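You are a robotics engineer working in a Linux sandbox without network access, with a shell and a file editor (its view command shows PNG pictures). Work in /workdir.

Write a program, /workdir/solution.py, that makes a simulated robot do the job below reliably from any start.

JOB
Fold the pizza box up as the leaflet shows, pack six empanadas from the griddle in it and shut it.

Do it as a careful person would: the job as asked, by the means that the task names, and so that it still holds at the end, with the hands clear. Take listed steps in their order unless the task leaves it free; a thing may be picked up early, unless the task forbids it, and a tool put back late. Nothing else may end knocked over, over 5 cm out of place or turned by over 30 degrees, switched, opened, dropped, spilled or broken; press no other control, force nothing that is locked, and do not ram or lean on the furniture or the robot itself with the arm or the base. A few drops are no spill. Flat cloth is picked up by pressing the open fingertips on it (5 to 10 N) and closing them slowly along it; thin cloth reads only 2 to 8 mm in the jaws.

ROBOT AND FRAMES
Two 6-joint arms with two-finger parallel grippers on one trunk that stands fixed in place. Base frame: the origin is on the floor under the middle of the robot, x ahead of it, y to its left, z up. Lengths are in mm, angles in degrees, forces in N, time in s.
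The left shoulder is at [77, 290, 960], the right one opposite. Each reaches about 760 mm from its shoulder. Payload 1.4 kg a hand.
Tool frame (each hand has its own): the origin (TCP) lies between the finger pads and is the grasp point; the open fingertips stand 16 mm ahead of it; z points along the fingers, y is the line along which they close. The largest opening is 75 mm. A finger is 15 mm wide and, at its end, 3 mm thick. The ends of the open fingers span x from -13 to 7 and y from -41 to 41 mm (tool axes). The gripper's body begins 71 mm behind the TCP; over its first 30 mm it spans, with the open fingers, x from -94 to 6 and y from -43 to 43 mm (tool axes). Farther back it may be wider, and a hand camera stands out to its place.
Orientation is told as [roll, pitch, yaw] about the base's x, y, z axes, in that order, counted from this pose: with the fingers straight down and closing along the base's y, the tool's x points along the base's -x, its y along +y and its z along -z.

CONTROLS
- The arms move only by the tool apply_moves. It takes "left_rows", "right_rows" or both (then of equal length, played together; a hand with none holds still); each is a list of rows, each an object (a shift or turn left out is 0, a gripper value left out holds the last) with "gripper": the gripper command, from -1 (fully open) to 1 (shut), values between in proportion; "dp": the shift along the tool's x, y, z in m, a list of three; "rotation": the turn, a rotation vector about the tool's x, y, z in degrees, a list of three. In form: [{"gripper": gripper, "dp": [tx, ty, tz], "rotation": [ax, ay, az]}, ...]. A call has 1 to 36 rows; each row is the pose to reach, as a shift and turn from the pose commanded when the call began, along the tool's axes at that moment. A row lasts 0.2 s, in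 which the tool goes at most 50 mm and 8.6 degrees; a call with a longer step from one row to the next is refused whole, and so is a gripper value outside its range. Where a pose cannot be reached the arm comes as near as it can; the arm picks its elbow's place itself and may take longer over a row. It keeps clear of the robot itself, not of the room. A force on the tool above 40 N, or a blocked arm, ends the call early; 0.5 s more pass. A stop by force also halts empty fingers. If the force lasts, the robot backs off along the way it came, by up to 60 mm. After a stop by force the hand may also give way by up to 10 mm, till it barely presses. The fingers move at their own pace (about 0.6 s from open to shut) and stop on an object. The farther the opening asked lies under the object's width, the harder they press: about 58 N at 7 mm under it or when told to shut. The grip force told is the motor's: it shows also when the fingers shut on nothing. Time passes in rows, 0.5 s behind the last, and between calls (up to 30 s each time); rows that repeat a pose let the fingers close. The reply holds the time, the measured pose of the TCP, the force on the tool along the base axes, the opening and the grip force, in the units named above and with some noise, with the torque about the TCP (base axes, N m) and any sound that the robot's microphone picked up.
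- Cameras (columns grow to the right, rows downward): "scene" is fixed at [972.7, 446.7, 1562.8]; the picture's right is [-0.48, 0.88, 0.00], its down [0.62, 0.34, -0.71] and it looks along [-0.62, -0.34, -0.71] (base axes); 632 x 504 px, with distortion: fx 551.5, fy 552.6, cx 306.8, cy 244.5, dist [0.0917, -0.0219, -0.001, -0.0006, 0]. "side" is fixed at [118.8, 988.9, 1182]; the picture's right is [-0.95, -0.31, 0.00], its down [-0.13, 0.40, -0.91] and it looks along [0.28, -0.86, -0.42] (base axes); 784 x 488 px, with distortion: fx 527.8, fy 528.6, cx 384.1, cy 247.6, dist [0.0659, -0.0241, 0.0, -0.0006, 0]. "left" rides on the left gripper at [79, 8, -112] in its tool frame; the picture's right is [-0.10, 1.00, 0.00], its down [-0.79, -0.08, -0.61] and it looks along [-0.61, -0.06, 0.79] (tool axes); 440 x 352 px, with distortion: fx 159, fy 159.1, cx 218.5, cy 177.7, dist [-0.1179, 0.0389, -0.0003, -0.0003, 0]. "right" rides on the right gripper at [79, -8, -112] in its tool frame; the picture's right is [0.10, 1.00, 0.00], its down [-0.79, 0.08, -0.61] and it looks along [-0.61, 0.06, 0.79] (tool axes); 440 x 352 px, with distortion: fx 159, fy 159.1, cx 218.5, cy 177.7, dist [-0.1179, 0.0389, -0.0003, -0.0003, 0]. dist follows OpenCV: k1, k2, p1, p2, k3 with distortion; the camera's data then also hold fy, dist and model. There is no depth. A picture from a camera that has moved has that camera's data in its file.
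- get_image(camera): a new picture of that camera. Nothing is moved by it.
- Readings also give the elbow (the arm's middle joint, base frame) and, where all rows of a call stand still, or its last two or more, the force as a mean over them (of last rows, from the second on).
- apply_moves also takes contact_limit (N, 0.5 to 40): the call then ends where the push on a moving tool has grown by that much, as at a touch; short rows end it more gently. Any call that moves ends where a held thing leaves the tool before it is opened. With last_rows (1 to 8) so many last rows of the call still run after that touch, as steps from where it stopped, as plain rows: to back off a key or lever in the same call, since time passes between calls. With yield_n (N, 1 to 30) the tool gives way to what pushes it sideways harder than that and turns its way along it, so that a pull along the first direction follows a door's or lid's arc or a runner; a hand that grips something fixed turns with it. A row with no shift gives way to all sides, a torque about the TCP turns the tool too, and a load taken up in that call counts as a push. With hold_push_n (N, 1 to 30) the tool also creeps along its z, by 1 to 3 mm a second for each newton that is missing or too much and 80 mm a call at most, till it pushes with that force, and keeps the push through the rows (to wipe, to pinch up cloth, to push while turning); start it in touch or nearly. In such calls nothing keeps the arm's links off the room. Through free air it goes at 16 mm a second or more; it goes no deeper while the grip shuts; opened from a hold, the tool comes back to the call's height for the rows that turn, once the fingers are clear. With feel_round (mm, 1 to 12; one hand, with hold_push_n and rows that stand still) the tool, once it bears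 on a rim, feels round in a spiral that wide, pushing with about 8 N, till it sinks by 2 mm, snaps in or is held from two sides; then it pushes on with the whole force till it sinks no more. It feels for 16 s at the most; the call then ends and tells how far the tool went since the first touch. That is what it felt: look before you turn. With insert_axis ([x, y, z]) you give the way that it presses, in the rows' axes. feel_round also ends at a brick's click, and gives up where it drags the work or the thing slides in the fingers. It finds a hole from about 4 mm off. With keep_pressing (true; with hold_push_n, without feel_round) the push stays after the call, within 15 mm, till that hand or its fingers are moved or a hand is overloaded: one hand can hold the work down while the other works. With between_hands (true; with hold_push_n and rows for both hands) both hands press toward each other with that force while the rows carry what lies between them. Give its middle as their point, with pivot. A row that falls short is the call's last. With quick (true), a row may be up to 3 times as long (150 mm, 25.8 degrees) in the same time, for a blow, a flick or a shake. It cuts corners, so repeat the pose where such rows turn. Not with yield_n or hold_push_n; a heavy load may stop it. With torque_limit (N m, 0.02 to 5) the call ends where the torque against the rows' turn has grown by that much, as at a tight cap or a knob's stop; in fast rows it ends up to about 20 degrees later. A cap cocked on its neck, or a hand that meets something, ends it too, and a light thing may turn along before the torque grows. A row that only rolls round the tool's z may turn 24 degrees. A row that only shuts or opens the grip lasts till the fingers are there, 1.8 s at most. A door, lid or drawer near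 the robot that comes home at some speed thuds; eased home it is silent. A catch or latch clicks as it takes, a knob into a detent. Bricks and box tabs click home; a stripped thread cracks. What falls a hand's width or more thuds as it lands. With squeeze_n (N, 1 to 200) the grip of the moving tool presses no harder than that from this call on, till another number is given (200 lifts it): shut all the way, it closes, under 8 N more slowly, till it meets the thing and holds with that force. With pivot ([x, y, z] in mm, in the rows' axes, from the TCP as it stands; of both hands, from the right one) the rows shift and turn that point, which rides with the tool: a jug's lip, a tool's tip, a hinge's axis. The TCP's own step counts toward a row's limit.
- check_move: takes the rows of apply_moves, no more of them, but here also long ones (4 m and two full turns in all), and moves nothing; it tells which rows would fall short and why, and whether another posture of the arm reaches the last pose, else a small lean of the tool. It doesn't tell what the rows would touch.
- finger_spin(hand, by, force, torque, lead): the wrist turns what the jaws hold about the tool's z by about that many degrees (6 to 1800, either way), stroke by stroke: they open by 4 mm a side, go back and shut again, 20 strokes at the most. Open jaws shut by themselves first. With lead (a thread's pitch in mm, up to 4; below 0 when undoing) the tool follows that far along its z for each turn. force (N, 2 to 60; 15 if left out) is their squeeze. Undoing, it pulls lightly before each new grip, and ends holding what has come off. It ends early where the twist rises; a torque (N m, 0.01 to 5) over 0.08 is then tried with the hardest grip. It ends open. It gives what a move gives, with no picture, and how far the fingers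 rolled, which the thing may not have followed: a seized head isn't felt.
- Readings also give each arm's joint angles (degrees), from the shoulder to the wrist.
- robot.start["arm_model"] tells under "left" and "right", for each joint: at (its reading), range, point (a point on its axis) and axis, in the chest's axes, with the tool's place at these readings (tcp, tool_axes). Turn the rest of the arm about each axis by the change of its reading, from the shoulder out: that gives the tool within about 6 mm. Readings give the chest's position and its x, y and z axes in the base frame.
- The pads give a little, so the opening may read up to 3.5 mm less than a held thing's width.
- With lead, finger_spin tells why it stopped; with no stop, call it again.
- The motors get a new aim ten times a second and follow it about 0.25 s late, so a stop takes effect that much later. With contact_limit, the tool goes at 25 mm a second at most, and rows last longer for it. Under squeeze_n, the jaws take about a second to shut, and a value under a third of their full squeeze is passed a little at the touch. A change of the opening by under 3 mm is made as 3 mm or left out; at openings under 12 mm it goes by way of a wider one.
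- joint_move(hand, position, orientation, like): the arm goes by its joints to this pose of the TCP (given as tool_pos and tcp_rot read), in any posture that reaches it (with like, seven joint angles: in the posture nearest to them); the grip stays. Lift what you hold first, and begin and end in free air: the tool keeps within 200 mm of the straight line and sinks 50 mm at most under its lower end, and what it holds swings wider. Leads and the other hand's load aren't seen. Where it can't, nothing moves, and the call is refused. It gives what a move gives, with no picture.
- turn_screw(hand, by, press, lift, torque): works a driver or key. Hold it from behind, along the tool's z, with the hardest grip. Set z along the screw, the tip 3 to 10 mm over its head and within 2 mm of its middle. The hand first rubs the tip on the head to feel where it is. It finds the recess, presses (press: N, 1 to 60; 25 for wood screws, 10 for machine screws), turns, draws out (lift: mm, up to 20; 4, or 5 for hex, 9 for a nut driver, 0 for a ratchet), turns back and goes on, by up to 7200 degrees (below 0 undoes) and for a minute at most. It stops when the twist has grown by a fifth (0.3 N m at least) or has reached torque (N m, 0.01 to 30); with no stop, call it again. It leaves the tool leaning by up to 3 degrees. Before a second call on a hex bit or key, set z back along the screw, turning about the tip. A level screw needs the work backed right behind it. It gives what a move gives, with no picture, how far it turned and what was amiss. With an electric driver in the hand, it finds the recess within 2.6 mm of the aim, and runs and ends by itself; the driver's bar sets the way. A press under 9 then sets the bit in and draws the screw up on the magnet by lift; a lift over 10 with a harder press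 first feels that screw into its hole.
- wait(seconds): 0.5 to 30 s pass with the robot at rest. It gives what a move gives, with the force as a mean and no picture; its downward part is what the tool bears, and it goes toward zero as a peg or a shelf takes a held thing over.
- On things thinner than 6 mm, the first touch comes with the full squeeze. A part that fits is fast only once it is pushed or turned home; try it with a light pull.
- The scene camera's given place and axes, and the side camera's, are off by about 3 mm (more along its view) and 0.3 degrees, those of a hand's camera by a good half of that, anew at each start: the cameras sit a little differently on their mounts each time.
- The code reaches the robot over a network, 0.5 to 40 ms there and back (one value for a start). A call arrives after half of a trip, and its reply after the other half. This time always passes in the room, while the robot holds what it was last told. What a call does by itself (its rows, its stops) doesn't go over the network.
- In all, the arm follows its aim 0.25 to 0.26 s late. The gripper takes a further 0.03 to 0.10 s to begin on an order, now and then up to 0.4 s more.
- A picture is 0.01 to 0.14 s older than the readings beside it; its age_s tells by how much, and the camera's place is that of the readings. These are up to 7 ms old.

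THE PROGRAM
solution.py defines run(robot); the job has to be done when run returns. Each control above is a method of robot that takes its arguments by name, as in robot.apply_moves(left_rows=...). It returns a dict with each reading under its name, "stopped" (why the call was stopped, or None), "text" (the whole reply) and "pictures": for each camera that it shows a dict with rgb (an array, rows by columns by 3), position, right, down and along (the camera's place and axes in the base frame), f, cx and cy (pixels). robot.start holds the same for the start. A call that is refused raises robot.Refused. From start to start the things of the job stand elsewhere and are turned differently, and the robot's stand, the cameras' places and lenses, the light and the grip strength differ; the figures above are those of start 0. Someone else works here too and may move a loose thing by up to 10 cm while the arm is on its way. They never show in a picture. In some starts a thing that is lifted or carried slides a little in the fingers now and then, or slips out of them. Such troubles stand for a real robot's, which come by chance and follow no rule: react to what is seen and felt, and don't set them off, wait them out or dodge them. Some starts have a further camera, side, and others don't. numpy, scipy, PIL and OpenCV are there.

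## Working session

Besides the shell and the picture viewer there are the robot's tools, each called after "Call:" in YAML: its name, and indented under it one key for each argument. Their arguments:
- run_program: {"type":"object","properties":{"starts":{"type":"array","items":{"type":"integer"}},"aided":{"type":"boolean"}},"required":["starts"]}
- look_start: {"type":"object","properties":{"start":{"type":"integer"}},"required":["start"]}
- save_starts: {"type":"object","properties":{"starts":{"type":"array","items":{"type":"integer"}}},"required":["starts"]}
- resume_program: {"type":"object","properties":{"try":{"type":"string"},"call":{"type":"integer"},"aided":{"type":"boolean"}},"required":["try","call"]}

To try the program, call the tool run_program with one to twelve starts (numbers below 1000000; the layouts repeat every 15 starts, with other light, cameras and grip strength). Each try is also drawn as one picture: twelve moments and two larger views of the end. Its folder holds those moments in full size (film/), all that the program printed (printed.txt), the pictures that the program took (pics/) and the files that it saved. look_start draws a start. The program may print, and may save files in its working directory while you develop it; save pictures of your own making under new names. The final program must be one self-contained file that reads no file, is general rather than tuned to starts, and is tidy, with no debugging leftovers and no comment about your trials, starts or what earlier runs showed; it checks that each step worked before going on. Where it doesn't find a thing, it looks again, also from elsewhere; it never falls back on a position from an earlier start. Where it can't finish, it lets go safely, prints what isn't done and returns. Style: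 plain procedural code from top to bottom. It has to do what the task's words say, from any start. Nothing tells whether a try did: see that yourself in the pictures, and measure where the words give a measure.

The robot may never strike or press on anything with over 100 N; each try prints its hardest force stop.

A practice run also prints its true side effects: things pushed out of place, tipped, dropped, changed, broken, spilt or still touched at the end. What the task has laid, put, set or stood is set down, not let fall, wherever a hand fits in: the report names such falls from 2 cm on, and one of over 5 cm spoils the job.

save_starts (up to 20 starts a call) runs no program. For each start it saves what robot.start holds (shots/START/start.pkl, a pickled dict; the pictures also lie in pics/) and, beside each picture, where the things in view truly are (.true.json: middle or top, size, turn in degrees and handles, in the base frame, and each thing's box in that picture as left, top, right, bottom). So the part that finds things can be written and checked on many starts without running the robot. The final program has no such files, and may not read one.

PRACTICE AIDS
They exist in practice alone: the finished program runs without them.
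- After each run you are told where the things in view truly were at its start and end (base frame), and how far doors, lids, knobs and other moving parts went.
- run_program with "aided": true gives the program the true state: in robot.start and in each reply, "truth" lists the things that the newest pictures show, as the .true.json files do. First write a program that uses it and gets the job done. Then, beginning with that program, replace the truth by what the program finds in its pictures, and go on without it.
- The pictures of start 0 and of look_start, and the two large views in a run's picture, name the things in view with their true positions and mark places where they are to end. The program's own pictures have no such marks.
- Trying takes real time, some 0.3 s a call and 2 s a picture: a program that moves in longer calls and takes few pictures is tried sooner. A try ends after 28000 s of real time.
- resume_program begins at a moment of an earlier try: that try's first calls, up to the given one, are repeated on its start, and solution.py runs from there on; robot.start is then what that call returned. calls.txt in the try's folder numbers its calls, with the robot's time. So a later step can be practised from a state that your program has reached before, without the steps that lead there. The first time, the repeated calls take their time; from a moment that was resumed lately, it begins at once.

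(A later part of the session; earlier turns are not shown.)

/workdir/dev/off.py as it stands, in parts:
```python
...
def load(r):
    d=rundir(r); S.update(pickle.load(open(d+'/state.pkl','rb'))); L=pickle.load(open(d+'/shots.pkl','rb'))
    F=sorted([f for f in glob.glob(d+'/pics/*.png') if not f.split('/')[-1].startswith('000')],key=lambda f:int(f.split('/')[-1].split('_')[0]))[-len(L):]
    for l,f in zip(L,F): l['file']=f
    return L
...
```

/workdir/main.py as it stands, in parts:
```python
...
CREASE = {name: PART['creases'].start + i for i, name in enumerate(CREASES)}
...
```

```bash
cd /workdir; ./lg 111_start3 'MARK fold_front' 'MARK fold_lid_flaps' 150 | grep -v '^[0-9]* \(shove\|drag\)' | tail -70; cat src/g_wings.py; cat src/e_flaps.py
```

```text
== shove 1 [414.  75.   0.] 
>> look t701/1151 box 411,71,0 err [-4.  1. -1.]  
>> look t707/1159 box 412,71,1 err [-3.  1. -0.]  
== crack 0 left lid wing 
376 crack:946 l[-149,252,0][-89,252,3] F[0,2,-7] w60/0 
377 crack:948 l[-143,250,-1][-92,250,1] F[6,-1,-21] w50/12 box=(414,70,742,1,0)
378 crack:956 l[-122,250,18][-94,250,2] F[2,1,-11] w32/0 box=(415,70,742,0,0) LW=10
379 crack:958 l[-161,250,69][-86,250,69] F[-2,-2,0] w74/0 
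>> look t722/1182 box 411,70,1 err [-4. -0.  1.]  
== crack 0 left lid wing 
385 crack:946 l[-146,254,0][-89,254,3] F[-3,0,-6] w58/0 
386 crack:948 l[-142,252,-1][-92,252,1] F[7,-2,-22] w50/15 box=(414,70,742,1,0) RW=83
387 crack:956 l[-123,252,19][-93,252,2] F[3,1,-12] w35/0 box=(416,69,742,0,0) LW=14
388 crack:958 l[-162,252,68][-88,251,68] F[1,2,1] w75/0 
>> look t738/1203 box 411,68,0 err [-5. -1.  0.]  
== crack 0 left lid wing 
394 crack:946 l[-146,254,0][-90,254,3] F[-1,-1,-6] w57/0 
395 crack:948 l[-141,254,-1][-92,254,1] F[3,-3,-20] w49/17 box=(415,69,742,0,0)
396 crack:956 l[-127,254,22][-93,254,2] F[4,0,-13] w39/15 box=(418,68,742,0,0) LW=37
397 crack:958 l[-159,256,70][-84,256,70] F[-2,-3,-1] w75/0 LW=17
>> look t753/1225 box 414,68,-0 err [-4. -0. -0.]  
== raise_flap [414.  75.   0.] 0 0 left lid wing 
403 raise_flap:975 l[-148,253,0][-81,253,3] F[-1,1,-1] w67/0 
404 raise_flap:979 l[-94,252,32] F[1,1,-2] w2/60 box=(424,67,742,-1,0) LW=88
405 raise_flap:985 l[-93,253,32] F[-2,1,1] w2/60 box=(423,74,742,-1,0)
406 raise_flap:993 l[-150,254,75][-89,254,74] F[1,0,0] w60/0 box=(428,73,742,-2,0) LW=44
>> look t769/1249 box 424,73,-2 err [-4. -0. -0.]  
== raise_flap [414.  75.   0.] 55 7 left lid wing 
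412 raise_flap:975 l[-137,255,5][-87,255,5] F[-2,0,0] w50/0 
413 raise_flap:979 l[-99,254,18] F[4,-1,-1] w2/60 box=(430,74,745,-2,2) LW=87
414 raise_flap:985 l[-94,256,17] F[-2,-3,2] w2/60 box=(424,77,744,0,2)
415 raise_flap:988 l[-79,254,9] F[18,-1,-6] w2/60 box=(430,74,742,0,0) LW=132
416 raise_flap:990 
417 raise_flap:992 l[-101,254,16] F[-5,-1,1] w2/60 box=(418,76,744,0,1) LID=-1 LW=90
418 raise_flap:993 l[-150,255,74][-90,255,74] F[2,0,0] w60/0 box=(418,76,742,0,0) LID=0 LW=78
>> look t798/1302 box 414,76,0 err [-4.  0.  0.]  
== squeeze 165 left lid wing 
424 squeeze:1002 l[-123,253,8][-49,253,1] F[0,0,-13] w75/0 
425 squeeze:1010 l[-74,252,11][-58,252,1] F[-1,0,-15] w20/0 LW=152
426 squeeze:1011 
427 squeeze:1013 l[-120,256,91][-46,256,78] F[-6,-1,0] w75/0 LW=90
>> look t821/1337 box 414,76,0 err [-4.  0.  0.]  
>> look t828/1346 box 414,76,0 err [-4. -0.  0.]  
== crack 0 lid flap 
437 crack:946 l[0,338,2][0,397,-1] F[2,1,-6] w60/0 
438 crack:948 l[0,337,0][0,388,-3] F[0,-3,-20] w51/16 box=(418,78,742,0,0)
439 crack:956 l[1,341,0][1,365,14] F[2,-3,-17] w27/0 box=(418,73,742,0,0) LF=12
440 crack:958 l[-1,332,63][-1,406,63] F[3,2,2] w75/0 
>> look t842/1369 box 414,73,0 err [-4. -0.  0.]  
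== crack 0 lid flap 
446 crack:946 l[2,336,2][2,396,-1] F[-1,1,-5] w60/0 
447 crack:948 l[3,337,0][3,387,-3] F[-8,-6,-20] w50/9 box=(418,75,742,0,0)
448 crack:956 l[3,341,1][3,375,20] F[2,-6,-18] w39/12 box=(419,71,742,0,0) LF=46
449 crack:958 l[2,332,65][3,406,65] F[1,1,1] w75/0 LF=18
>> look t855/1391 box 414,71,0 err [-5. -0.  0.]  
== raise_flap [384.  75.   4.] 0 0 lid flap 
455 raise_flap:975 l[2,328,3][2,396,0] F[-7,-2,-2] w68/0 
456 raise_flap:979 l[4,343,31] F[-4,-1,-3] w2/60 box=(419,68,742,0,0) LF=89
457 raise_flap:985 l[5,342,31] F[-6,-1,0] w2/60 box=(403,70,742,2,0)
458 raise_flap:993 l[-2,334,73][-2,394,73] F[4,2,1] w60/0 box=(403,62,741,2,0) LF=46
>> look t870/1417 box 398,63,2 err [-5.  1.  0.]  
== raise_flap [384.  75.   4.] 13 7 lid flap 
464 raise_flap:975 l[1,339,7][1,386,7] F[0,0,0] w47/0 
465 raise_flap:979 l[0,345,14] F[-7,-3,1] w2/60 box=(403,64,742,2,0) LID=2 LF=87
466 raise_flap:985 l[2,340,18] F[-6,0,0] w2/60 box=(393,69,741,4,0) LF=86
467 raise_flap:988 l[0,338,14] F[-4,-1,0] w2/60 box=(391,70,742,4,0) LF=100
468 raise_flap:990 LID=1
469 raise_flap:992 l[0,341,16] F[0,1,-1] w2/60 box=(389,70,742,4,0) LID=2 LF=87
470 raise_flap:993 l[-1,333,74][-1,393,74] F[0,2,1] w60/0 box=(389,69,742,4,0) LID=0 LF=58
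>> look t897/1480 box 384,70,4 err [-5.  1.  0.] RW 87(83) 


# ---------------------------------------------------------------- the lid's flaps

def fold_lid_flaps():
    """Stand the wings upright. The front flap is left springy, so that it will clamp the shut lid."""
    for f in (WINGS[1], WINGS[-1]):
        bring_to(place_for_flap(f), (15, 25, 6))
        fold_flap(f, 87, 55, 165)
    fold_flap(LID_FLAP, 52, 13, 110)


# ---------------------------------------------------------------- sliding the box about

def back_off():
    """After a stop: let go with both hands and rise."""
    for hand in HANDS:
        for _ in range(3):
            take_aim(hand, *read_pose(hand))
            p, R = S['aim'][hand]
            ask = min(75, opening(hand) + 25) if opening(hand) > 1 else None
            rise = max(0, S['x'][2] + 110 - p[2]) * UP
            try:
                play({hand: [(p, R, ask)] * 3 + [(p + rise, R, ask)] * 2}, step=15)
                break
            except Trouble:
                continue


def best_place(ideal, spread, zone=()):
    """The pose nearest the ideal at which the box, and the hands' zone beside it, are clear of other things."""
    points = np.vstack([to_box(outline_on_table())[:, :2], np.reshape(zone, (-1, 2))])
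    poses = ideal + np.stack(np.meshgrid(np.arange(-70, 41, 3), np.arange(-40, 41, 8), np.arange(-8, 9, 2)), -1).reshape(-1, 3)
    c, s = cos(poses[:, 2:]), sin(poses[:, 2:])
    spots = np.stack([poses[:, :1] + c * points[:, 0] - s * points[:, 1],
                      poses[:, 1:2] + s * points[:, 0] + c * points[:, 1]], -1)
    crowded = np.maximum(0, 10 - on_map(S['space'], spots).min(1))
    return poses[((((poses - ideal) / spread) ** 2).sum(1) + (crowded / 2) ** 2).argmin()]


OVER_TRAY = [at((0, 60, 110), ori(-90), 40), at((0, 150, 115), ori(-90), 40)]


def shove(side, goal):
    """Take the box by a side wall (1: right, -1: left) and slide it to the goal."""
    shift, turn = to_box(vec(*goal[:2], S['x'][2])), goal[2] - S['x'][3]
    P, R = vec(side * HALF, 60, 28), ori(-90)
    Q, A = shift + rz(turn) @ P, rz(turn) @ R
    travel('left', at(P + 70 * UP, R, 56), squeeze_n=30)
    move('left', at(P, R, 56), *[at(P, R, 3, ask=0)] * 5, step=20)
    if not 1 < opening('left') < 8:
        raise Trouble('the side wall is not in the jaws')
    move('left', *[at(Q, A, 3, ask=0)] * 3, *[at(Q, A, 40)] * 3, at(Q + 75 * UP, A, 40), step=15, turn=3)
    S['x'][[0, 1, 3]] = goal


def drag(goal):
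    """Press the open fingers on the flat blank and draw it some way toward the goal. It does not turn."""
    shift = to_box(vec(*goal[:2], S['x'][2]))
    shift *= min(1, 90 / np.linalg.norm(shift))
    P = vec(0, 70, 3) + np.clip(to_box(vec(380, 250, S['x'][2])) - (0, 70, 0), (-60, -90, 0), (60, 90, 0))
    R, pull = ori(-S['x'][3]), 3.5 * unit(shift)
    travel('left', at(P + 70 * UP, R, 75))
    move('left', *landing(at(P, R, 75, push=5 * DOWN)), at(P, R, 75, push=9 * DOWN))
    move('left', at(P, R, 75, push=9 * DOWN + pull), at(P + shift, R, 75, push=9 * DOWN + pull), step=8)
    Q = vec(*tip_of('left')[:2], 3)
    move('left', at(Q, R, 75, push=9 * DOWN), at(Q, R, 75), at(Q + 90 * UP, R, 75), step=15)
    S['x'][:2] += (box_frame()[1] @ (Q - P))[:2]


def standing_sides():
    return [side for side in SIDES if angle(SIDES[side]['name']) > 55]


def bring_to(goal, slack=(10, 12, 3)):
    """Slide the box until it lies at the goal."""
    for attempt in range(8):
        sides = standing_sides()
        if (abs(S['x'][[0, 1, 3]] - goal) <= (slack if sides else (20, 40, 180))).all():
            return
        try:
            if sides:
                shove(min(sides, key=lambda s: abs(max(S['x'][0], goal[0]) + s * HALF - 420)), goal)
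            else:
                drag(goal)
        except Trouble:
            back_off()
        look('left', OVER_TRAY, reach=45)
    raise Trouble('the box could not be slid to its place')


# ---------------------------------------------------------------- folding flaps up with the left hand

def flap(name, hinge, heading, length, view):
    """A flap, the spot of its crease where it is worked, and a place from which its corners show."""
    return dict(name=name, hinge=vec(*hinge, 0), out=rz(heading) @ vec(0, 1, 0), heading=heading,
                length=length, outer=-1 if heading > 0 else 1, view=vec(*view, 95))


SIDES = {1: flap('right side', (HALF, 40), -90, 51.8, (-10, 150)),
         -1: flap('left side', (-HALF, 60), 90, 51.8, (10, 150))}
WINGS = {1: flap('right lid wing', (97.1, 255), -90, 44, (-15, 185)),
         -1: flap('left lid wing', (-97.1, 255), 90, 44, (15, 185))}
LID_FLAP = flap('lid flap', (0, 346), 0, 44.3, (35, 230))


def spot(f, out, z):
    return f['hinge'] + out * f['out'] + z * UP


def on_flap(f, fold, r):
    """The point of the flap's outer face that is r from the crease, at this fold."""
    return spot(f, r * cos(fold) + 1.5 * sin(fold), 1.5 + r * sin(fold) - 1.5 * cos(fold))


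def rolled(f, roll):
    """Tool axes for the jaws across the crease, the hand leaning inward by roll."""
    return ori(f['heading'], roll) @ rz(90 - 90 * f['outer'])


def most_roll(f, wanted):
    for roll in range(int(wanted), 0, -2):
        if reaches('left', at(on_flap(f, 90 + roll, 20), rolled(f, roll), 3, f['outer']), spare=3):
            return roll
    return 0


def crack(f, effort):
    """Pinch the flat flap between its edge and the panel behind its crease, and lever it up a little.
    A stiff crease takes more effort: a harder pinch, and time to yield."""
    inner, out, length, fold = -f['outer'], f['out'], f['length'], angle(f['name'])
    down = (18 + 3 * effort) * DOWN
    edge = length * cos(fold)
    w = edge + 15
    level = -atan(3, w)
    P, R = spot(f, -8, 3), rolled(f, level)
    travel('left', at(P + 67 * UP, rolled(f, 0), w, inner), squeeze_n=14 + 2 * effort)
    move('left', *landing(at(P, R, w, inner, push=3 * DOWN, other=3 * DOWN)))
    P = tip_of('left', inner)
    move('left', at(P, R, w, inner, push=10 * DOWN, other=3 * DOWN - out),
         at(P, R, w, inner, push=down, other=3 * DOWN - 2 * out),
         *[at(P, R, w - 7, inner, ask=0, push=down, other=3 * DOWN - 3 * out)] * 3)
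    P, behind, ways = tip_of('left', inner), opening('left') - edge, []
    for t in np.linspace(0, 39, 8)[1:] if effort == 0 else np.r_[4, 8, np.linspace(12, 26, 24), 29, 32, 36]:
        x, z = behind + length * cos(max(t, fold)), length * sin(t)
        R = rolled(f, level + atan(z, x))
        ways.append(at(P, R, np.hypot(x, z), inner, ask=0, push=down, other=-3 * out))
    move('left', *ways, turn=8.5)
    P = tip_of('left', inner)
    move('left', at(P, R, 75, inner, push=5 * DOWN), at(P - 8 * out + 6 * UP, rolled(f, 15), 75, inner),
         at(P - 8 * out + 67 * UP, rolled(f, 0), 75, inner), turn=8)


def raise_flap(f, goal, roll, seconds):
    """Shut the jaws on the lifted flap, which stands it up, slide the box to the goal and roll the flap inward."""
    outer, length, fold = f['outer'], f['length'], angle(f['name'])
    depth = min(26, length * sin(fold) - 1)

    def gripping(t):
        w = (depth * cos(t) + 3) / sin(t)
        return on_flap(f, t, length) - depth * UP, rolled(f, 0), w, outer, w - 3 if t < 89 else 0

    P, R, w = gripping(fold)[:3]
    low, P, w = P[2] < 4, P + 8 * f['out'], min(75, w + 18)
    travel('left', at((*P[:2], 70), R, w, outer), squeeze_n=45)
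    R = rolled(f, -2.3 * low)
    move('left', *landing(at(P, R, w, outer, push=low * 3 * DOWN)))
    ways = [at(*gripping(t), push=(5 if low else 2) * DOWN)
            for t in atan(depth, np.linspace(depth * cos(fold) / sin(fold), 0, 13))]
    heights = [way['tip'][2] for way in ways[:1] * 2 * int(low) + ways + ways[-1:] * 2]
    move('left', *[dict(way, tip=vec(*way['tip'][:2], z)) for way, z in zip(ways + ways[-1:] * 2, heights)])
    r = length - depth
    if opening('left') > 1.2:
        S['x'][:2] += (box_frame()[1] @ f['out'])[:2] * ((tip_of('left') - f['hinge']) @ f['out'])
        shift = np.array(goal) - S['x'][[0, 1, 3]]
        S['x'][[0, 1, 3]] += np.clip(shift, (-20, -20, -2), (20, 20, 2)) if depth < 16 else shift
        move('left', at(on_flap(f, 90, r), rolled(f, 0), 3, outer, 0, 2 * DOWN), step=12, turn=3)
    ways = [at(on_flap(f, 90 + a, r), rolled(f, a), 3, outer, 0, 3 * DOWN) for a in np.linspace(0, most_roll(f, roll), 9)]
    if roll:
        move('left', *ways[1:], turn=8)
    if seconds:
        dwell(seconds)
    if roll:
        move('left', *ways[-2::-1], turn=8)
    move('left', *[at(spot(f, x, z), rolled(f, 0), 60) for x, z in ((10, r), (12, r), (20, 75))], step=20)


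def squeeze(f, top):
    """Stand the inner fingertip on the panel and let the outer finger fold the flap far over."""
    inner, length, fold = -f['outer'], f['length'], angle(f['name'])
    P, most = spot(f, -min(50, 69 - length * cos(fold)), 3), min(32, most_roll(f, 36) - 4)
    R, ways = rolled(f, 5), []
    travel('left', at(P + 67 * UP, R, 75, inner), squeeze_n=14)
    move('left', *landing(at(P, R, 75, inner, push=6 * DOWN)), at(P, R, 75, inner, push=14 * DOWN))
    for t in np.linspace(fold, top, 16):
        pad, edge = (on_flap(f, t, r) - P for r in (35, length))
        roll = min(atan(pad[2], pad @ f['out']), most, max(0, t - 45) * .7)
        across = f['out'] * cos(roll) + UP * sin(roll)
        force = (UP * cos(t) - f['out'] * sin(t)) * 5 * min(1, (t - fold) / 30)
        ways.append(at(P, rolled(f, roll), min(75, max(pad @ across, edge @ across)), inner,
                       push=14 * DOWN - force * [1, 1, 0], other=force))
    move('left', *ways, turn=8.5)
    dwell(6)
    R = rolled(f, 20)
    move('left', *[dict(way, push=10 * DOWN, other=0 * UP) for way in ways[-2:4:-2]],
         at(P, R, 75, inner, push=10 * DOWN), at(P, R, 75, inner), at(P + 75 * UP, rolled(f, 10), 75, inner), turn=8.5)


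def look_at_flap(f):
    aslant = [view for view in (at(f['view'], rolled(f, roll), 75) for roll in (20, 12, 4, -4)) if reaches('left', view)]
    look('left', aslant[:1] + [at(spot(f, 5, 75), rolled(f, 0), 75)], {f['name']: (0, 110)}, 45)
    return angle(f['name'])


def workable(f):
    """Whether the left hand reaches this flap where the box lies, with room beyond its edge."""
    edge = S['x'][:3] + box_frame()[1] @ spot(f, f['length'] + 10, 0)
    return (edge[0] > 215 and S['x'][0] > max(285, S['near edge'] + 80) and on_map(S['space'], edge) > 12
            and reaches('left', at(spot(f, f['length'] + 8, 0), rolled(f, 0), 75, f['outer']), spare=20)
            and reaches('left', at(spot(f, -8, 3), rolled(f, 31), 55, -f['outer']), spare=12))


def place_for_flap(f):
    """A pose of the box at which this flap is within easy reach, on the table and in the clear."""
    zone = [spot(f, f['length'] + 15, 0)[:2] + (0, v) for v in (-40, 0, 40)]
    y = 207 if f['hinge'][1] < HALF else 75
    if f['out'][0] > -.5:
        return best_place(vec(385, y, 4), vec(20, 20, 4), zone)
    return best_place(vec(max(415, S['near edge'] + 118), y, 0), vec(10, 25, 3), zone)


def fold_flap(f, enough, roll, top):
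    """Work a flap up till it stays at this angle at least."""
    squeezes = moves = cracks = 0
    for attempt in range(24):
        fold = look_at_flap(f)
        if fold >= enough - 2 * squeezes:
            return
        try:
            if not workable(f) and moves <= attempt / 3:
                moves += 1
                bring_to(place_for_flap(f))
            elif fold < max(9, 16 - cracks):
                cracks += 1
                crack(f, (cracks - 1) % 4 if fold < 4 else 0)
            elif fold < 28:
                raise_flap(f, place_for_flap(f), 0, 0)
            elif fold < 62:
                raise_flap(f, place_for_flap(f), roll, 7)
            else:
                squeezes += 1
                squeeze(f, top)
        except Trouble:
            back_off()
    raise Trouble('the %s does not stay up' % f['name'])


def fold_sides():
    first = 1 if workable(SIDES[1]) or not workable(SIDES[-1]) else -1
    for side in (first, -first):
        if side != first:
            bring_to(place_for_flap(SIDES[side]), (15, 40, 6))
        fold_flap(SIDES[side], 76 - 2 * side, 48, 160)
```

```bash
cd /workdir; for r in 111_start0 111_start1 111_start3 111_start7 111_start10 111_start11 111_start14 111_start2 111_start12 106_start9 106_start13; do python3 - $r <<'E'
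import sys,pickle,os
sys.path[:0]=['/workdir']
import main
d='/workdir/runs/'+sys.argv[1]
for m in ('fold_lid_flaps','pack'):
    if os.path.exists(d+'/mark_%s.pkl'%m):
        k=pickle.load(open(d+'/mark_%s.pkl'%m,'rb')); t=k['D']['truth']; x=k['S']['x']
        print(sys.argv[1],m[:6],' '.join('%s %.0f(%s)'%(s,x[main.CREASE[n]],t.get(s)) for s,n in (('RW','right lid wing'),('LW','left lid wing'),('LF','lid flap'),('RS','right side'),('LS','left side'),('RBE','right back ear'),('LBE','left back ear'))))
E
done; ./lg 111_start3 'MARK fold_front' 'crack 0 left lid wing' 150 | grep -v '^[0-9]* \(shove\|drag\)' | tail -32; sed -n 1,75p src/a_model.py
```

```text
111_start0 fold_l RW 94(91) LW 92(93) LF 60(59) RS 90(90) LS 88(89) RBE 92(93) LBE 93(95)
111_start0 pack RW 91(91) LW 92(93) LF 56(59) RS 90(90) LS 89(89) RBE 94(93) LBE 92(91)
111_start1 fold_l RW 91(87) LW 89(90) LF 59(58) RS 89(89) LS 89(89) RBE 93(94) LBE 94(95)
111_start1 pack RW 88(87) LW 89(90) LF 56(58) RS 90(90) LS 89(89) RBE 95(94) LBE 91(91)
111_start3 fold_l RW 87(83) LW 90(90) LF 59(58) RS 89(90) LS 89(89) RBE 92(94) LBE 93(94)
111_start3 pack RW 83(83) LW 90(90) LF 56(58) RS 89(90) LS 89(89) RBE 95(94) LBE 92(92)
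111_start7 fold_l RW 95(92) LW 91(91) LF 60(58) RS 89(90) LS 88(89) RBE 96(98) LBE 94(96)
111_start7 pack RW 92(92) LW 91(91) LF 57(58) RS 89(89) LS 89(89) RBE 99(98) LBE 90(90)
111_start10 fold_l RW 88(84) LW 92(92) LF 59(58) RS 89(90) LS 89(89) RBE 93(94) LBE 92(94)
111_start10 pack RW 84(84) LW 92(92) LF 57(58) RS 90(90) LS 89(89) RBE 95(94) LBE 88(88)
111_start11 fold_l RW 95(93) LW 92(93) LF 58(58) RS 90(89) LS 89(89) RBE 92(94) LBE 92(95)
111_start11 pack RW 93(93) LW 92(93) LF 57(58) RS 89(89) LS 89(89) RBE 95(94) LBE 91(90)
111_start14 fold_l RW 92(88) LW 90(91) LF 59(58) RS 89(90) LS 88(89) RBE 93(94) LBE 94(95)
111_start14 pack RW 88(88) LW 91(91) LF 57(58) RS 89(90) LS 89(89) RBE 95(94) LBE 94(94)
111_start2 fold_l RW 90(90) LW 92(92) LF 59(58) RS 89(89) LS 88(89) RBE 94(95) LBE 93(95)
111_start12 fold_l RW 94(91) LW 91(91) LF 58(58) RS 90(90) LS 89(89) RBE 93(95) LBE 93(95)
106_start9 fold_l RW 94(91) LW 92(92) LF 58(58) RS 90(90) LS 89(89) RBE 93(95) LBE 93(94)
106_start9 pack RW 91(91) LW 92(92) LF 55(58) RS 90(90) LS 89(89) RBE 95(95) LBE 89(89)
106_start13 fold_l RW 95(92) LW 94(94) LF 59(58) RS 89(90) LS 89(90) RBE 93(95) LBE 92(94)
106_start13 pack RW 92(92) LW 93(94) LF 56(58) RS 89(90) LS 90(90) RBE 96(95) LBE 85(85)
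>> look t600/992 box 381,76,5 err [-4. -0. -0.]  
== raise_flap [384.  75.   4.] 0 0 right lid wing 
324 raise_flap:975 l[76,254,3][145,255,-1] F[1,0,-3] w68/0 
325 raise_flap:979 l[86,252,33] F[-4,2,-5] w3/48 box=(371,75,742,5,0) RBE=94 RW=80
326 raise_flap:985 l[78,255,34] F[8,-1,-3] w2/43 RW=84
327 raise_flap:993 l[85,255,72][146,255,71] F[2,0,2] w60/0 box=(368,74,742,6,0) RW=42
>> look t615/1016 box 362,75,6 err [-6.  1. -0.]  
== raise_flap [384.  75.   4.] 55 7 right lid wing 
333 raise_flap:975 l[82,252,3][134,252,0] F[-2,1,-2] w52/0 
334 raise_flap:979 l[84,253,7] F[-5,0,1] w2/48 box=(356,75,744,6,1) RW=85
335 raise_flap:985 l[84,254,15] F[12,-2,-1] w2/49 box=(376,77,748,4,3) RW=84
336 raise_flap:988 l[72,258,5][77,258,10] F[-1,1,-20] w7/60 box=(371,78,743,4,1) LW=1 RW=132
337 raise_flap:990 box=(371,78,742,4,0) RW=133
338 raise_flap:992 l[88,254,13] F[6,0,-1] w2/59 box=(379,76,745,4,2) LID=-1 RW=87
339 raise_flap:993 l[83,253,71][143,253,71] F[10,0,3] w60/0 box=(380,76,742,4,0) LID=0 RW=78
>> look t644/1075 box 375,76,4 err [-5. -0. -0.]  
== squeeze 165 right lid wing 
345 squeeze:1002 l[47,254,1][121,255,8] F[0,-1,-13] w75/0 
346 squeeze:1010 l[48,249,0][66,250,9] F[-2,0,-13] w20/1 box=(376,72,742,6,0) RW=136
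347 squeeze:1011 
348 squeeze:1013 l[47,256,76][121,256,88] F[-5,0,1] w74/0 box=(374,72,742,6,0) RW=81
>> look t666/1105 box 369,72,6 err [-5. -0. -0.]  
== squeeze 165 right lid wing 
354 squeeze:1002 l[46,253,2][121,254,7] F[-4,0,-13] w74/0 
355 squeeze:1010 l[62,253,9][79,253,19] F[0,-1,-10] w19/0 box=(368,67,742,9,0) RW=107 row17 the arm was blocked (hand on something outside); the comma
!! squeeze row17 the arm was blocked (hand on something outside); the commanded pose i
== back_off 
>> look t685/1131 box 359,65,10 err [-5. -0.  0.]  
== bring_to [414.  75.   0.] 
== shove 1 [414.  75.   0.] 
>> look t701/1151 box 411,71,0 err [-4.  1. -1.]  
>> look t707/1159 box 412,71,1 err [-3.  1. -0.]  
"""Fold a flat pizza box, pack six empanadas from the griddle in it and shut it.

Lengths are in mm, angles in degrees, forces in N. The box frame has its origin on the table under
the middle of the box's base, u toward its right side, v toward its lid and z up.
"""
import re

import cv2
import numpy as np
from scipy.spatial.transform import Rotation

S = {}  # the robot, its last reply, the hands' aims and all that has been estimated


class Trouble(Exception):
    """A move or a step did not go as planned."""


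# ---------------------------------------------------------------- geometry

UP = np.array([0., 0., 1.])
DOWN = -UP
FINGERS_DOWN = np.diag([-1., 1., -1.])


def sin(a):
    return np.sin(np.radians(a))


def cos(a):
    return np.cos(np.radians(a))


def atan(y, x):
    return np.degrees(np.arctan2(y, x))


def vec(*a):
    return np.array(a, float)


def unit(a):
    return a / np.maximum(np.linalg.norm(a, axis=-1, keepdims=True), 1e-9)


def rx(a):
    return np.array([[1, 0, 0], [0, cos(a), -sin(a)], [0, sin(a), cos(a)]])


def ry(a):
    return np.array([[cos(a), 0, sin(a)], [0, 1, 0], [-sin(a), 0, cos(a)]])


def rz(a):
    return np.array([[cos(a), -sin(a), 0], [sin(a), cos(a), 0], [0, 0, 1]])


def turned(rotvec):
    return Rotation.from_rotvec(rotvec, degrees=True).as_matrix()


def turn_of(R):
    return Rotation.from_matrix(R).as_rotvec(degrees=True)


def ori(heading=0, roll=0, pitch=0):
    """Tool axes: fingers down, pitched in the pads' plane, rolled across it, then headed."""
    return rz(heading) @ rx(roll) @ ry(pitch) @ FINGERS_DOWN


# ---------------------------------------------------------------- the arms

HANDS = ('left', 'right')
SIGN = {'left': -1, 'right': 1}
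SHOULDER = {'left': vec(60, 300, 960), 'right': vec(60, -300, 960)}
```

```bash
cd /workdir; ./lg 111_start10 'MARK pack' '' 150;  ./lg 111_start14 'MARK pack' '' 150 | grep 'swing_lid\|look'
```

```text
MARK pack 638
644 stop_front:1518 r[-1,-106,27] F[3,2,-2] w0/45 
== lift_lid 
>> look t1181/1928 box 387,61,3 err [-1.  0. -0.] WT 88(80) IW 90(99) 
648 lift_lid:1535 l[11,355,23] F[0,-1,1] w2/25 box=(388,62,741,3,0) LF=61
649 lift_lid:1538 l[11,122,256] F[2,-8,1] w2/26 box=(387,60,742,4,0) LID=15 LF=50
650 lift_lid:1539 box=(387,60,741,4,0) LID=14
651 lift_lid:1540 l[14,297,166] F[-1,3,-2] w2/26 box=(388,61,744,3,1) LID=1 LF=62
652 lift_lid:1542 l[9,296,268][9,342,251] F[5,4,5] w50/0 box=(388,61,741,3,0) LF=58
== swing_lid 
654 swing_lid:1560 l[23,335,40] F[-3,-8,2] w0/45 LID=-1
655 swing_lid:1561 l[4,46,182] F[8,-6,4] w0/46 LID=23
656 swing_lid:1563 l[7,22,125] F[-10,5,-4] w0/46 LID=49 RW=87
657 swing_lid:1564 r[-2,-225,133][-2,-155,158] F[0,0,3] w75/0 BW=90 RS=89
658 swing_lid:1565 l[6,37,96] F[0,1,-4] w0/45 LBE=91 LID=58
!! look the box was lost from sight
== back_off 
680 stop_front:1518 r[-2,-108,26] F[2,3,-2] w0/43 
== swing_lid 
682 swing_lid:1560 l[22,334,39] F[-3,-9,3] w0/45 
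683 swing_lid:1561 l[5,41,183] F[5,-4,2] w0/45 LID=43
684 swing_lid:1563 l[5,23,122] F[-5,3,-1] w0/46 BW=88 LID=54 RW=87
685 swing_lid:1564 r[-2,-224,135][-2,-154,161] F[0,0,1] w74/0 
686 swing_lid:1565 l[5,38,94] F[-1,1,-4] w0/46 BW=90 LID=59
>> look t1278/2158 box 384,59,3 err [-4. -2. -0.] LBE 87(91) WT 88(80) IW 90(99) 
== tuck 
692 tuck:1593 r[-1,-108,121][-1,-34,120] F[-3,-4,-2] w74/0 LID=65
693 tuck:1595 l[0,104,41] F[3,-4,-1] w0/45 box=(388,60,741,3,0)
694 fold_flap_in:1584 r[-2,-105,97][-2,-32,112] F[-1,-1,-1] w74/0 LID=69 LF=72
695 fold_flap_in:1584 r[-3,-90,91][-3,-16,103] F[-1,3,-3] w74/1 BW=88 LID=72 LF=93
696 fold_flap_in:1584 r[-3,-84,83][-3,-11,96] F[-1,3,-4] w74/2 BW=86 LBE=89 RBE=89 LID=76 LF=100
697 fold_flap_in:1584 r[-2,-84,69][-2,-11,85] F[0,4,-4] w75/1 box=(388,61,741,3,0) LID=81 LF=103
698 fold_flap_in:1584 r[-2,-86,61][-2,-13,78] F[0,3,-5] w75/1 box=(388,61,741,4,0) BW=87 LID=84
699 fold_flap_in:1584 r[-1,-89,59][-1,-15,70] F[5,7,-3] w75/4 LID=87 LF=98
700 tuck:1599 r[-4,-127,59][-3,-53,61] F[-2,-3,0] w74/0 box=(388,60,741,4,0) BW=89 LBE=91 RBE=90 LID=90 LF=90
701 tuck:1600 r[-7,-143,52][-7,-69,52] F[-2,-3,-7] w74/0 BW=90 LBE=92 RBE=91 LID=92 LF=88
702 tuck:1601 
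703 tuck:1604 l[-1,181,149] F[-3,0,-1] w0/45 LS=90 RW=88
704 tuck:1606 r[-9,-142,146][-9,-68,146] F[-2,-2,1] w74/0 BW=89 LBE=91 RBE=90 LID=93 LF=87
706 shut_lid:1635 
MARK shut_lid 712
>> END t1333/2264 box 384,58,3 err [-4. -2. -1.] LBE 85(91) RBE 95(90) WT 88(80) IW 90(99) 
>> look t1135/1925 box 388,58,3 err [-0.  3.  0.] WT 88(82) IW 90(98) 
== swing_lid 
627 swing_lid:1560 l[24,339,39] F[-6,-15,3] w0/37 LID=-1
628 swing_lid:1561 l[6,46,183] F[9,-8,4] w0/37 LID=22
629 swing_lid:1563 l[7,25,124] F[-5,1,-2] w0/37 LID=47
630 swing_lid:1564 r[1,-226,133][1,-155,159] F[-3,-1,2] w75/0 BW=91
631 swing_lid:1565 l[7,39,95] F[-8,0,-4] w0/37 LID=56
>> look t1182/2043 box 384,52,3 err [-4. -0. -0.] WT 88(82) IW 90(98) 
```

```bash
cd /workdir; cat src/d_survey.py | sed -n 60,140p; awk '/^658 /{f=1} /^680 /{f=0} f' runs/111_start10/log.txt | cut -c1-150
```

```text
                      [n for n in carried_by(name) if not any(n in carried_by(crease) for crease in later)])
    guess, index = S['x'], [0, 1, 3] + [CREASE[name] for name in loose]
    S['x'], S['cov'] = x.copy(), cov.copy()
    believe(index, guess[index], [3, 3, 1] + [3] * len(loose))
    found, of = np.sum([fit(shot) for shot in shots], 0)
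    if found > max(60, .68 * of):
        return True
    S['x'], S['cov'] = x, cov
    return False


def look(hand, views, loose={}, reach=30):
    """Look at the box from these places. If it is not where it was, look from higher up and search."""
    shots = []
    for view in views:
        if reaches(hand, view):
            travel(hand, view)
            shots.append(snap(hand))
    if shots and recognise(shots, loose, reach):
        return
    for attempt in range(2):
        p, R = read_pose(hand)
        above = in_room((min(p[0], 400), p[1], max(p[2], S['x'][2] + 170 + 40 * attempt)), R)
        if reaches(hand, above):
            travel(hand, above)
        shots = shots[-2:] + [snap(name) for name in [hand] + S['fixed']]
        if recognise(shots[-1 - len(S['fixed']):], loose, 130) or recognise(shots, loose, 130):
            return
    raise Trouble('the box was lost from sight')


def view_of(target, R, w=None):
    """A place from which the hand's camera has this point in the middle of its free view."""
    return at(np.array(target) + R @ vec(-15, 0, -75), R, w)


def calibrate(hand, views):
    """Look at the box from many postures, so that the arm's errors become known."""
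    good = 0
    for view in views:
        if reaches(hand, view):
            travel(hand, view)
            shot = snap(hand)
            found, of = fit(shot)
            if found < .5 * of:
                look(hand, [view])
            elif hand == 'left':
                note_clear_table(shot)
            good += found > max(40, .6 * of)
    if good < 4:
        raise Trouble('the %s hand does not see the box well' % hand)


def views_over_blank():
    c, B = box_frame()
    for v, z, heading, roll, pitch in (
            (0, 150, 0, 0, 0), (-120, 100, 0, 0, -20), (-60, 100, -55, 0, -20), (-130, 110, -90, 0, 0),
            (40, 100, -90, 25, -5), (100, 100, -90, -25, 0), (260, 90, -80, 0, -5), (330, 110, -30, 0, -25),
            (350, 100, 0, 35, -20), (270, 100, 0, -35, -15), (330, 110, 60, 0, 0), (130, 100, 55, 0, -15),
            (130, 90, 0, 0, 0)):
        p = c + B @ vec(0, v, z)
        yield in_room((np.clip(p[0] + 40 * cos(heading) - 20, 330, 430), p[1], p[2]), ori(heading, roll, pitch), 75)


def views_from_front():
    for tip, R in (((0, -200, 160), ori(0, 0, -15)), ((-40, -160, 120), ori(-30, 0, -15)),
                   ((20, -140, 110), ori(0, 40, -28)), ((20, -120, 120), ori(0, 0, -30)),
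                   ((0, -100, 120), ori(50, 0, -35)), ((-50, -130, 110), ori(90, 15, -20)),
                   ((-40, -170, 130), ori(90, -15, 0)), ((0, -260, 110), ori(20, -10, -10)),
                   ((90, -280, 110), ori(0, 15, -30)), ((-20, -300, 110), ori(10, 25, 0))):
        yield at(tip, R, 75)


def survey():
    """Learn the left arm's errors, and how far each spot of the table is from the leaflet and the griddle."""
    park('right')
    calibrate('left', views_over_blank())
    taken = (S['bare'] < .3 * S['seen']) & ((GRID[..., 0] > 470) | ((GRID[..., 1] < 0) & (GRID[..., 0] > 320)))
    taken = cv2.morphologyEx(taken.astype(np.uint8), cv2.MORPH_OPEN, np.ones((5, 5)))
    taken = cv2.morphologyEx(taken, cv2.MORPH_CLOSE, np.ones((9, 9)))
    S['space'] = CELL * (cv2.distanceTransform(1 - taken, cv2.DIST_L2, 5) - cv2.distanceTransform(taken, cv2.DIST_L2, 5))
658 shut_lid/swing_lid:1565 l[6,37,96] F[0,1,-4] w0/45 LBE=91 LID=58
.659 look/travel:754 r[19,-226,134][19,-158,166] F[11,2,2] w75/0 
.661 look/travel:754 r[36,-224,166][-35,-198,167] F[-3,0,1] w75/0 
.  fit right 660 37/47 [382.2  58.6 740.6   2.8]
.  fit right 662 47/63 [382.   58.6 740.6   3. ]
.  fit right 660 94/138 [384.3  58.7 740.5   2.4]
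.  fit right 662 37/66 [383.8  58.8 740.6   2.6]
.663 look/travel:762 r[37,-226,176][-34,-203,176] F[2,0,1] w75/0 
.  fit right 664 52/64 [386.3  58.  740.4   2.7]
.  fit scene 665 47/148 [386.3  58.  740.4   2.7]
.  fit side 666 143/197 [385.7  58.5 740.6   3.3]
.  fit right 664 53/65 [384.3  57.7 740.6   3.1]
.  fit scene 665 123/249 [384.6  57.9 740.6   3. ]
.  fit side 666 211/295 [384.4  58.5 740.7   3.2]
.  fit right 660 31/49 [389.   59.1 740.5   2.7]
.  fit right 662 47/63 [385.5  58.7 740.5   2.8]
.  fit right 664 50/64 [385.2  58.3 740.5   2.9]
.  fit scene 665 46/146 [385.2  58.3 740.5   2.9]
.  fit side 666 142/199 [385.   58.6 740.8   3.2]
.  fit right 660 99/139 [384.1  58.4 740.6   2.5]
.  fit right 662 47/66 [383.6  58.6 740.7   2.7]
.  fit right 664 54/66 [383.5  58.3 740.8   2.8]
.  fit scene 665 120/248 [383.7  58.3 740.8   2.8]
.  fit side 666 216/302 [383.7  58.3 741.    3.1]
.667 look/travel:762 r[37,-226,207][-35,-206,207] F[0,-1,2] w75/0 
.  fit right 668 51/69 [386.4  58.1 740.4   3.1]
.  fit scene 669 46/150 [386.4  58.1 740.4   3.1]
.  fit side 670 135/197 [385.9  58.7 740.5   3.4]
.  fit right 668 58/73 [384.4  57.8 740.5   3.1]
.  fit scene 669 119/245 [384.8  58.  740.6   3. ]
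.  fit side 670 211/295 [384.4  58.8 740.7   3.2]
.  fit scene 665 43/154 [390.5  59.1 740.5   3.5]
.  fit side 666 141/195 [389.1  59.9 740.5   3.7]
.  fit right 668 57/68 [386.1  58.8 740.5   3.4]
.  fit scene 669 47/147 [386.1  58.8 740.5   3.4]
.  fit side 670 143/196 [385.9  59.1 740.5   3.5]
.  fit scene 665 127/251 [386.1  59.  740.6   3. ]
.  fit side 666 214/296 [385.2  60.1 740.5   3.3]
.  fit right 668 56/74 [384.5  58.9 740.6   3.2]
.  fit scene 669 123/257 [384.5  58.9 740.6   3.2]
.  fit side 670 213/296 [384.4  59.3 740.6   3.3]
!! look the box was lost from sight
== back_off 
671 back_off/take_aim:603 
672 shut_lid/back_off:832 l[5,38,97] F[-1,0,2] w0/45 LID=56
673 back_off/take_aim:603 
674 shut_lid/back_off:832 r[37,-226,207][-35,-206,207] F[0,0,0] w75/0 
.675 lid_lies_flat/travel:1505 l[18,261,251][18,336,251] F[8,1,4] w75/0 LID=31 RW=84
.679 stop_front/travel:1517 r[1,-141,113] F[1,2,-2] w0/43 
```

```bash
cd /workdir; sed -n 1,60p src/d_survey.py; for r in 111_start0 111_start1 111_start3 111_start7 111_start11 111_start14 106_start9 106_start13; do echo $r; awk '/MARK pack/{g=1} g&&/swing_lid:/{f=1} /== tuck/{f=0} f' runs/$r/log.txt | grep 'fit\|look' | grep -v travel | head -12 | awk '{printf "%s:%s ", $3,$5} END {print ""}'; done
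```

```text
# ---------------------------------------------------------------- looking

def note_clear_table(shot):
    """Count for each spot of the table how often it was seen, and how often as bare wood."""
    brown, shown = from_above(shot, 'brown', 0)
    eye = camera_of(shot, S['x'])[0]
    shown &= np.linalg.norm(GRID - eye[:2], axis=-1) < 1.5 * (eye[2] - S['x'][2])
    card = np.zeros(MAP_SIZE, np.uint8)
    for name, (R, t) in panel_frames(S['x']).items():
        corners = np.c_[PANELS[name][3], np.zeros(len(PANELS[name][3]))] @ R.T + t
        cv2.fillConvexPoly(card, np.rint((corners[:, 1::-1] - MAP_CORNER[::-1]) / CELL).astype(np.int32), 1)
    S['seen'] += shown
    S['bare'] += shown & ((brown > .36) | (cv2.dilate(card, np.ones((5, 5))) > 0))


def find_blank():
    """Search the first pictures for the flat blank, and look again if they don't show it."""
    shots = [shot_of(name, picture) for name, picture in S['reply']['pictures'].items()]
    S['fixed'] = [shot['name'] for shot in shots if shot['name'] not in HANDS]
    for attempt in range(3):
        fixed = [shot for shot in shots if shot['name'] in S['fixed']]
        believe(slice(0, 4), (420, 150, ROUGH_TABLE, 0), SPREAD[:4])
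        search_pose(fixed + shots[-1:] * (attempt > 0), NAMES, 240, 90, 12)
        search_pose(fixed, NAMES, 16, 5, 4)
        found, of = np.sum([fit(shot) for shot in fixed], 0)
        if found > max(120, .45 * of):
            for shot in shots:
                if shot['name'] in HANDS:
                    fit(shot)
                note_clear_table(shot)
            S['near edge'] = outline_on_table()[:, 0].min()
            return
        travel('left', in_room((300, 200 + 150 * attempt, ROUGH_TABLE + 280), ori(), 75))
        shots = [snap(name) for name in S['fixed'] + ['left']]
    raise Trouble('the flat box was not found')


def outline_on_table():
    frames, panel = panel_frames(S['x']), RIM[::6, 6].astype(int)
    return np.array([frames[NAMES[k]][0] @ p + frames[NAMES[k]][1] for k, p in zip(panel, RIM[::6, :3])])


def recognise(shots, loose, reach):
    """Find the box within reach of where it is believed, and each loose crease within its range."""
    x, cov = S['x'].copy(), S['cov'].copy()
    for name in CREASES:
        cov[CREASE[name], CREASE[name]] += 4 ** 2 if angle(name) > 4 and name not in S['locked'] else .2 ** 2
    S['cov'] = cov.copy()
    firm = [name for name in NAMES if not any(name in carried_by(crease) for crease in loose)]
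    if reach > 50:
        search_pose(shots, firm, reach, 36, 10)
    search_pose(shots, firm, min(reach, 50), min(reach, 50) / 4, 4)
    for shot in shots:
        fit(shot, firm)
    for name, (low, high) in loose.items():
        later = list(loose)[list(loose).index(name) + 1:]
        search_crease(shots, name, low, high,
                      [n for n in carried_by(name) if not any(n in carried_by(crease) for crease in later)])
111_start0
right:30/41 right:52/64 right:95/125 right:62/66 t1328/2302:387,57,3 
111_start1
right:29/38 right:50/62 right:103/117 right:55/67 t1346/2247:385,57,3 
111_start3
right:40/46 right:52/64 right:113/142 right:54/67 t1253/2112:387,49,2 right:17/45 right:25/64 right:23/147 right:36/80 right:37/72 scene:106/168 side:33/65 
111_start7
right:37/43 right:55/63 right:104/122 right:58/68 t1341/2386:386,64,2 
111_start11
right:30/38 right:50/62 right:66/96 right:58/66 t1161/1956:386,54,3 
111_start14
right:29/38 right:56/63 right:95/137 right:57/68 t1182/2043:384,52,3 
106_start9
right:36/45 right:52/63 right:95/122 right:59/71 t1085/1803:382,54,3 
106_start13
right:28/41 right:48/62 right:94/126 right:52/64 t1546/2467:385,57,1 
```

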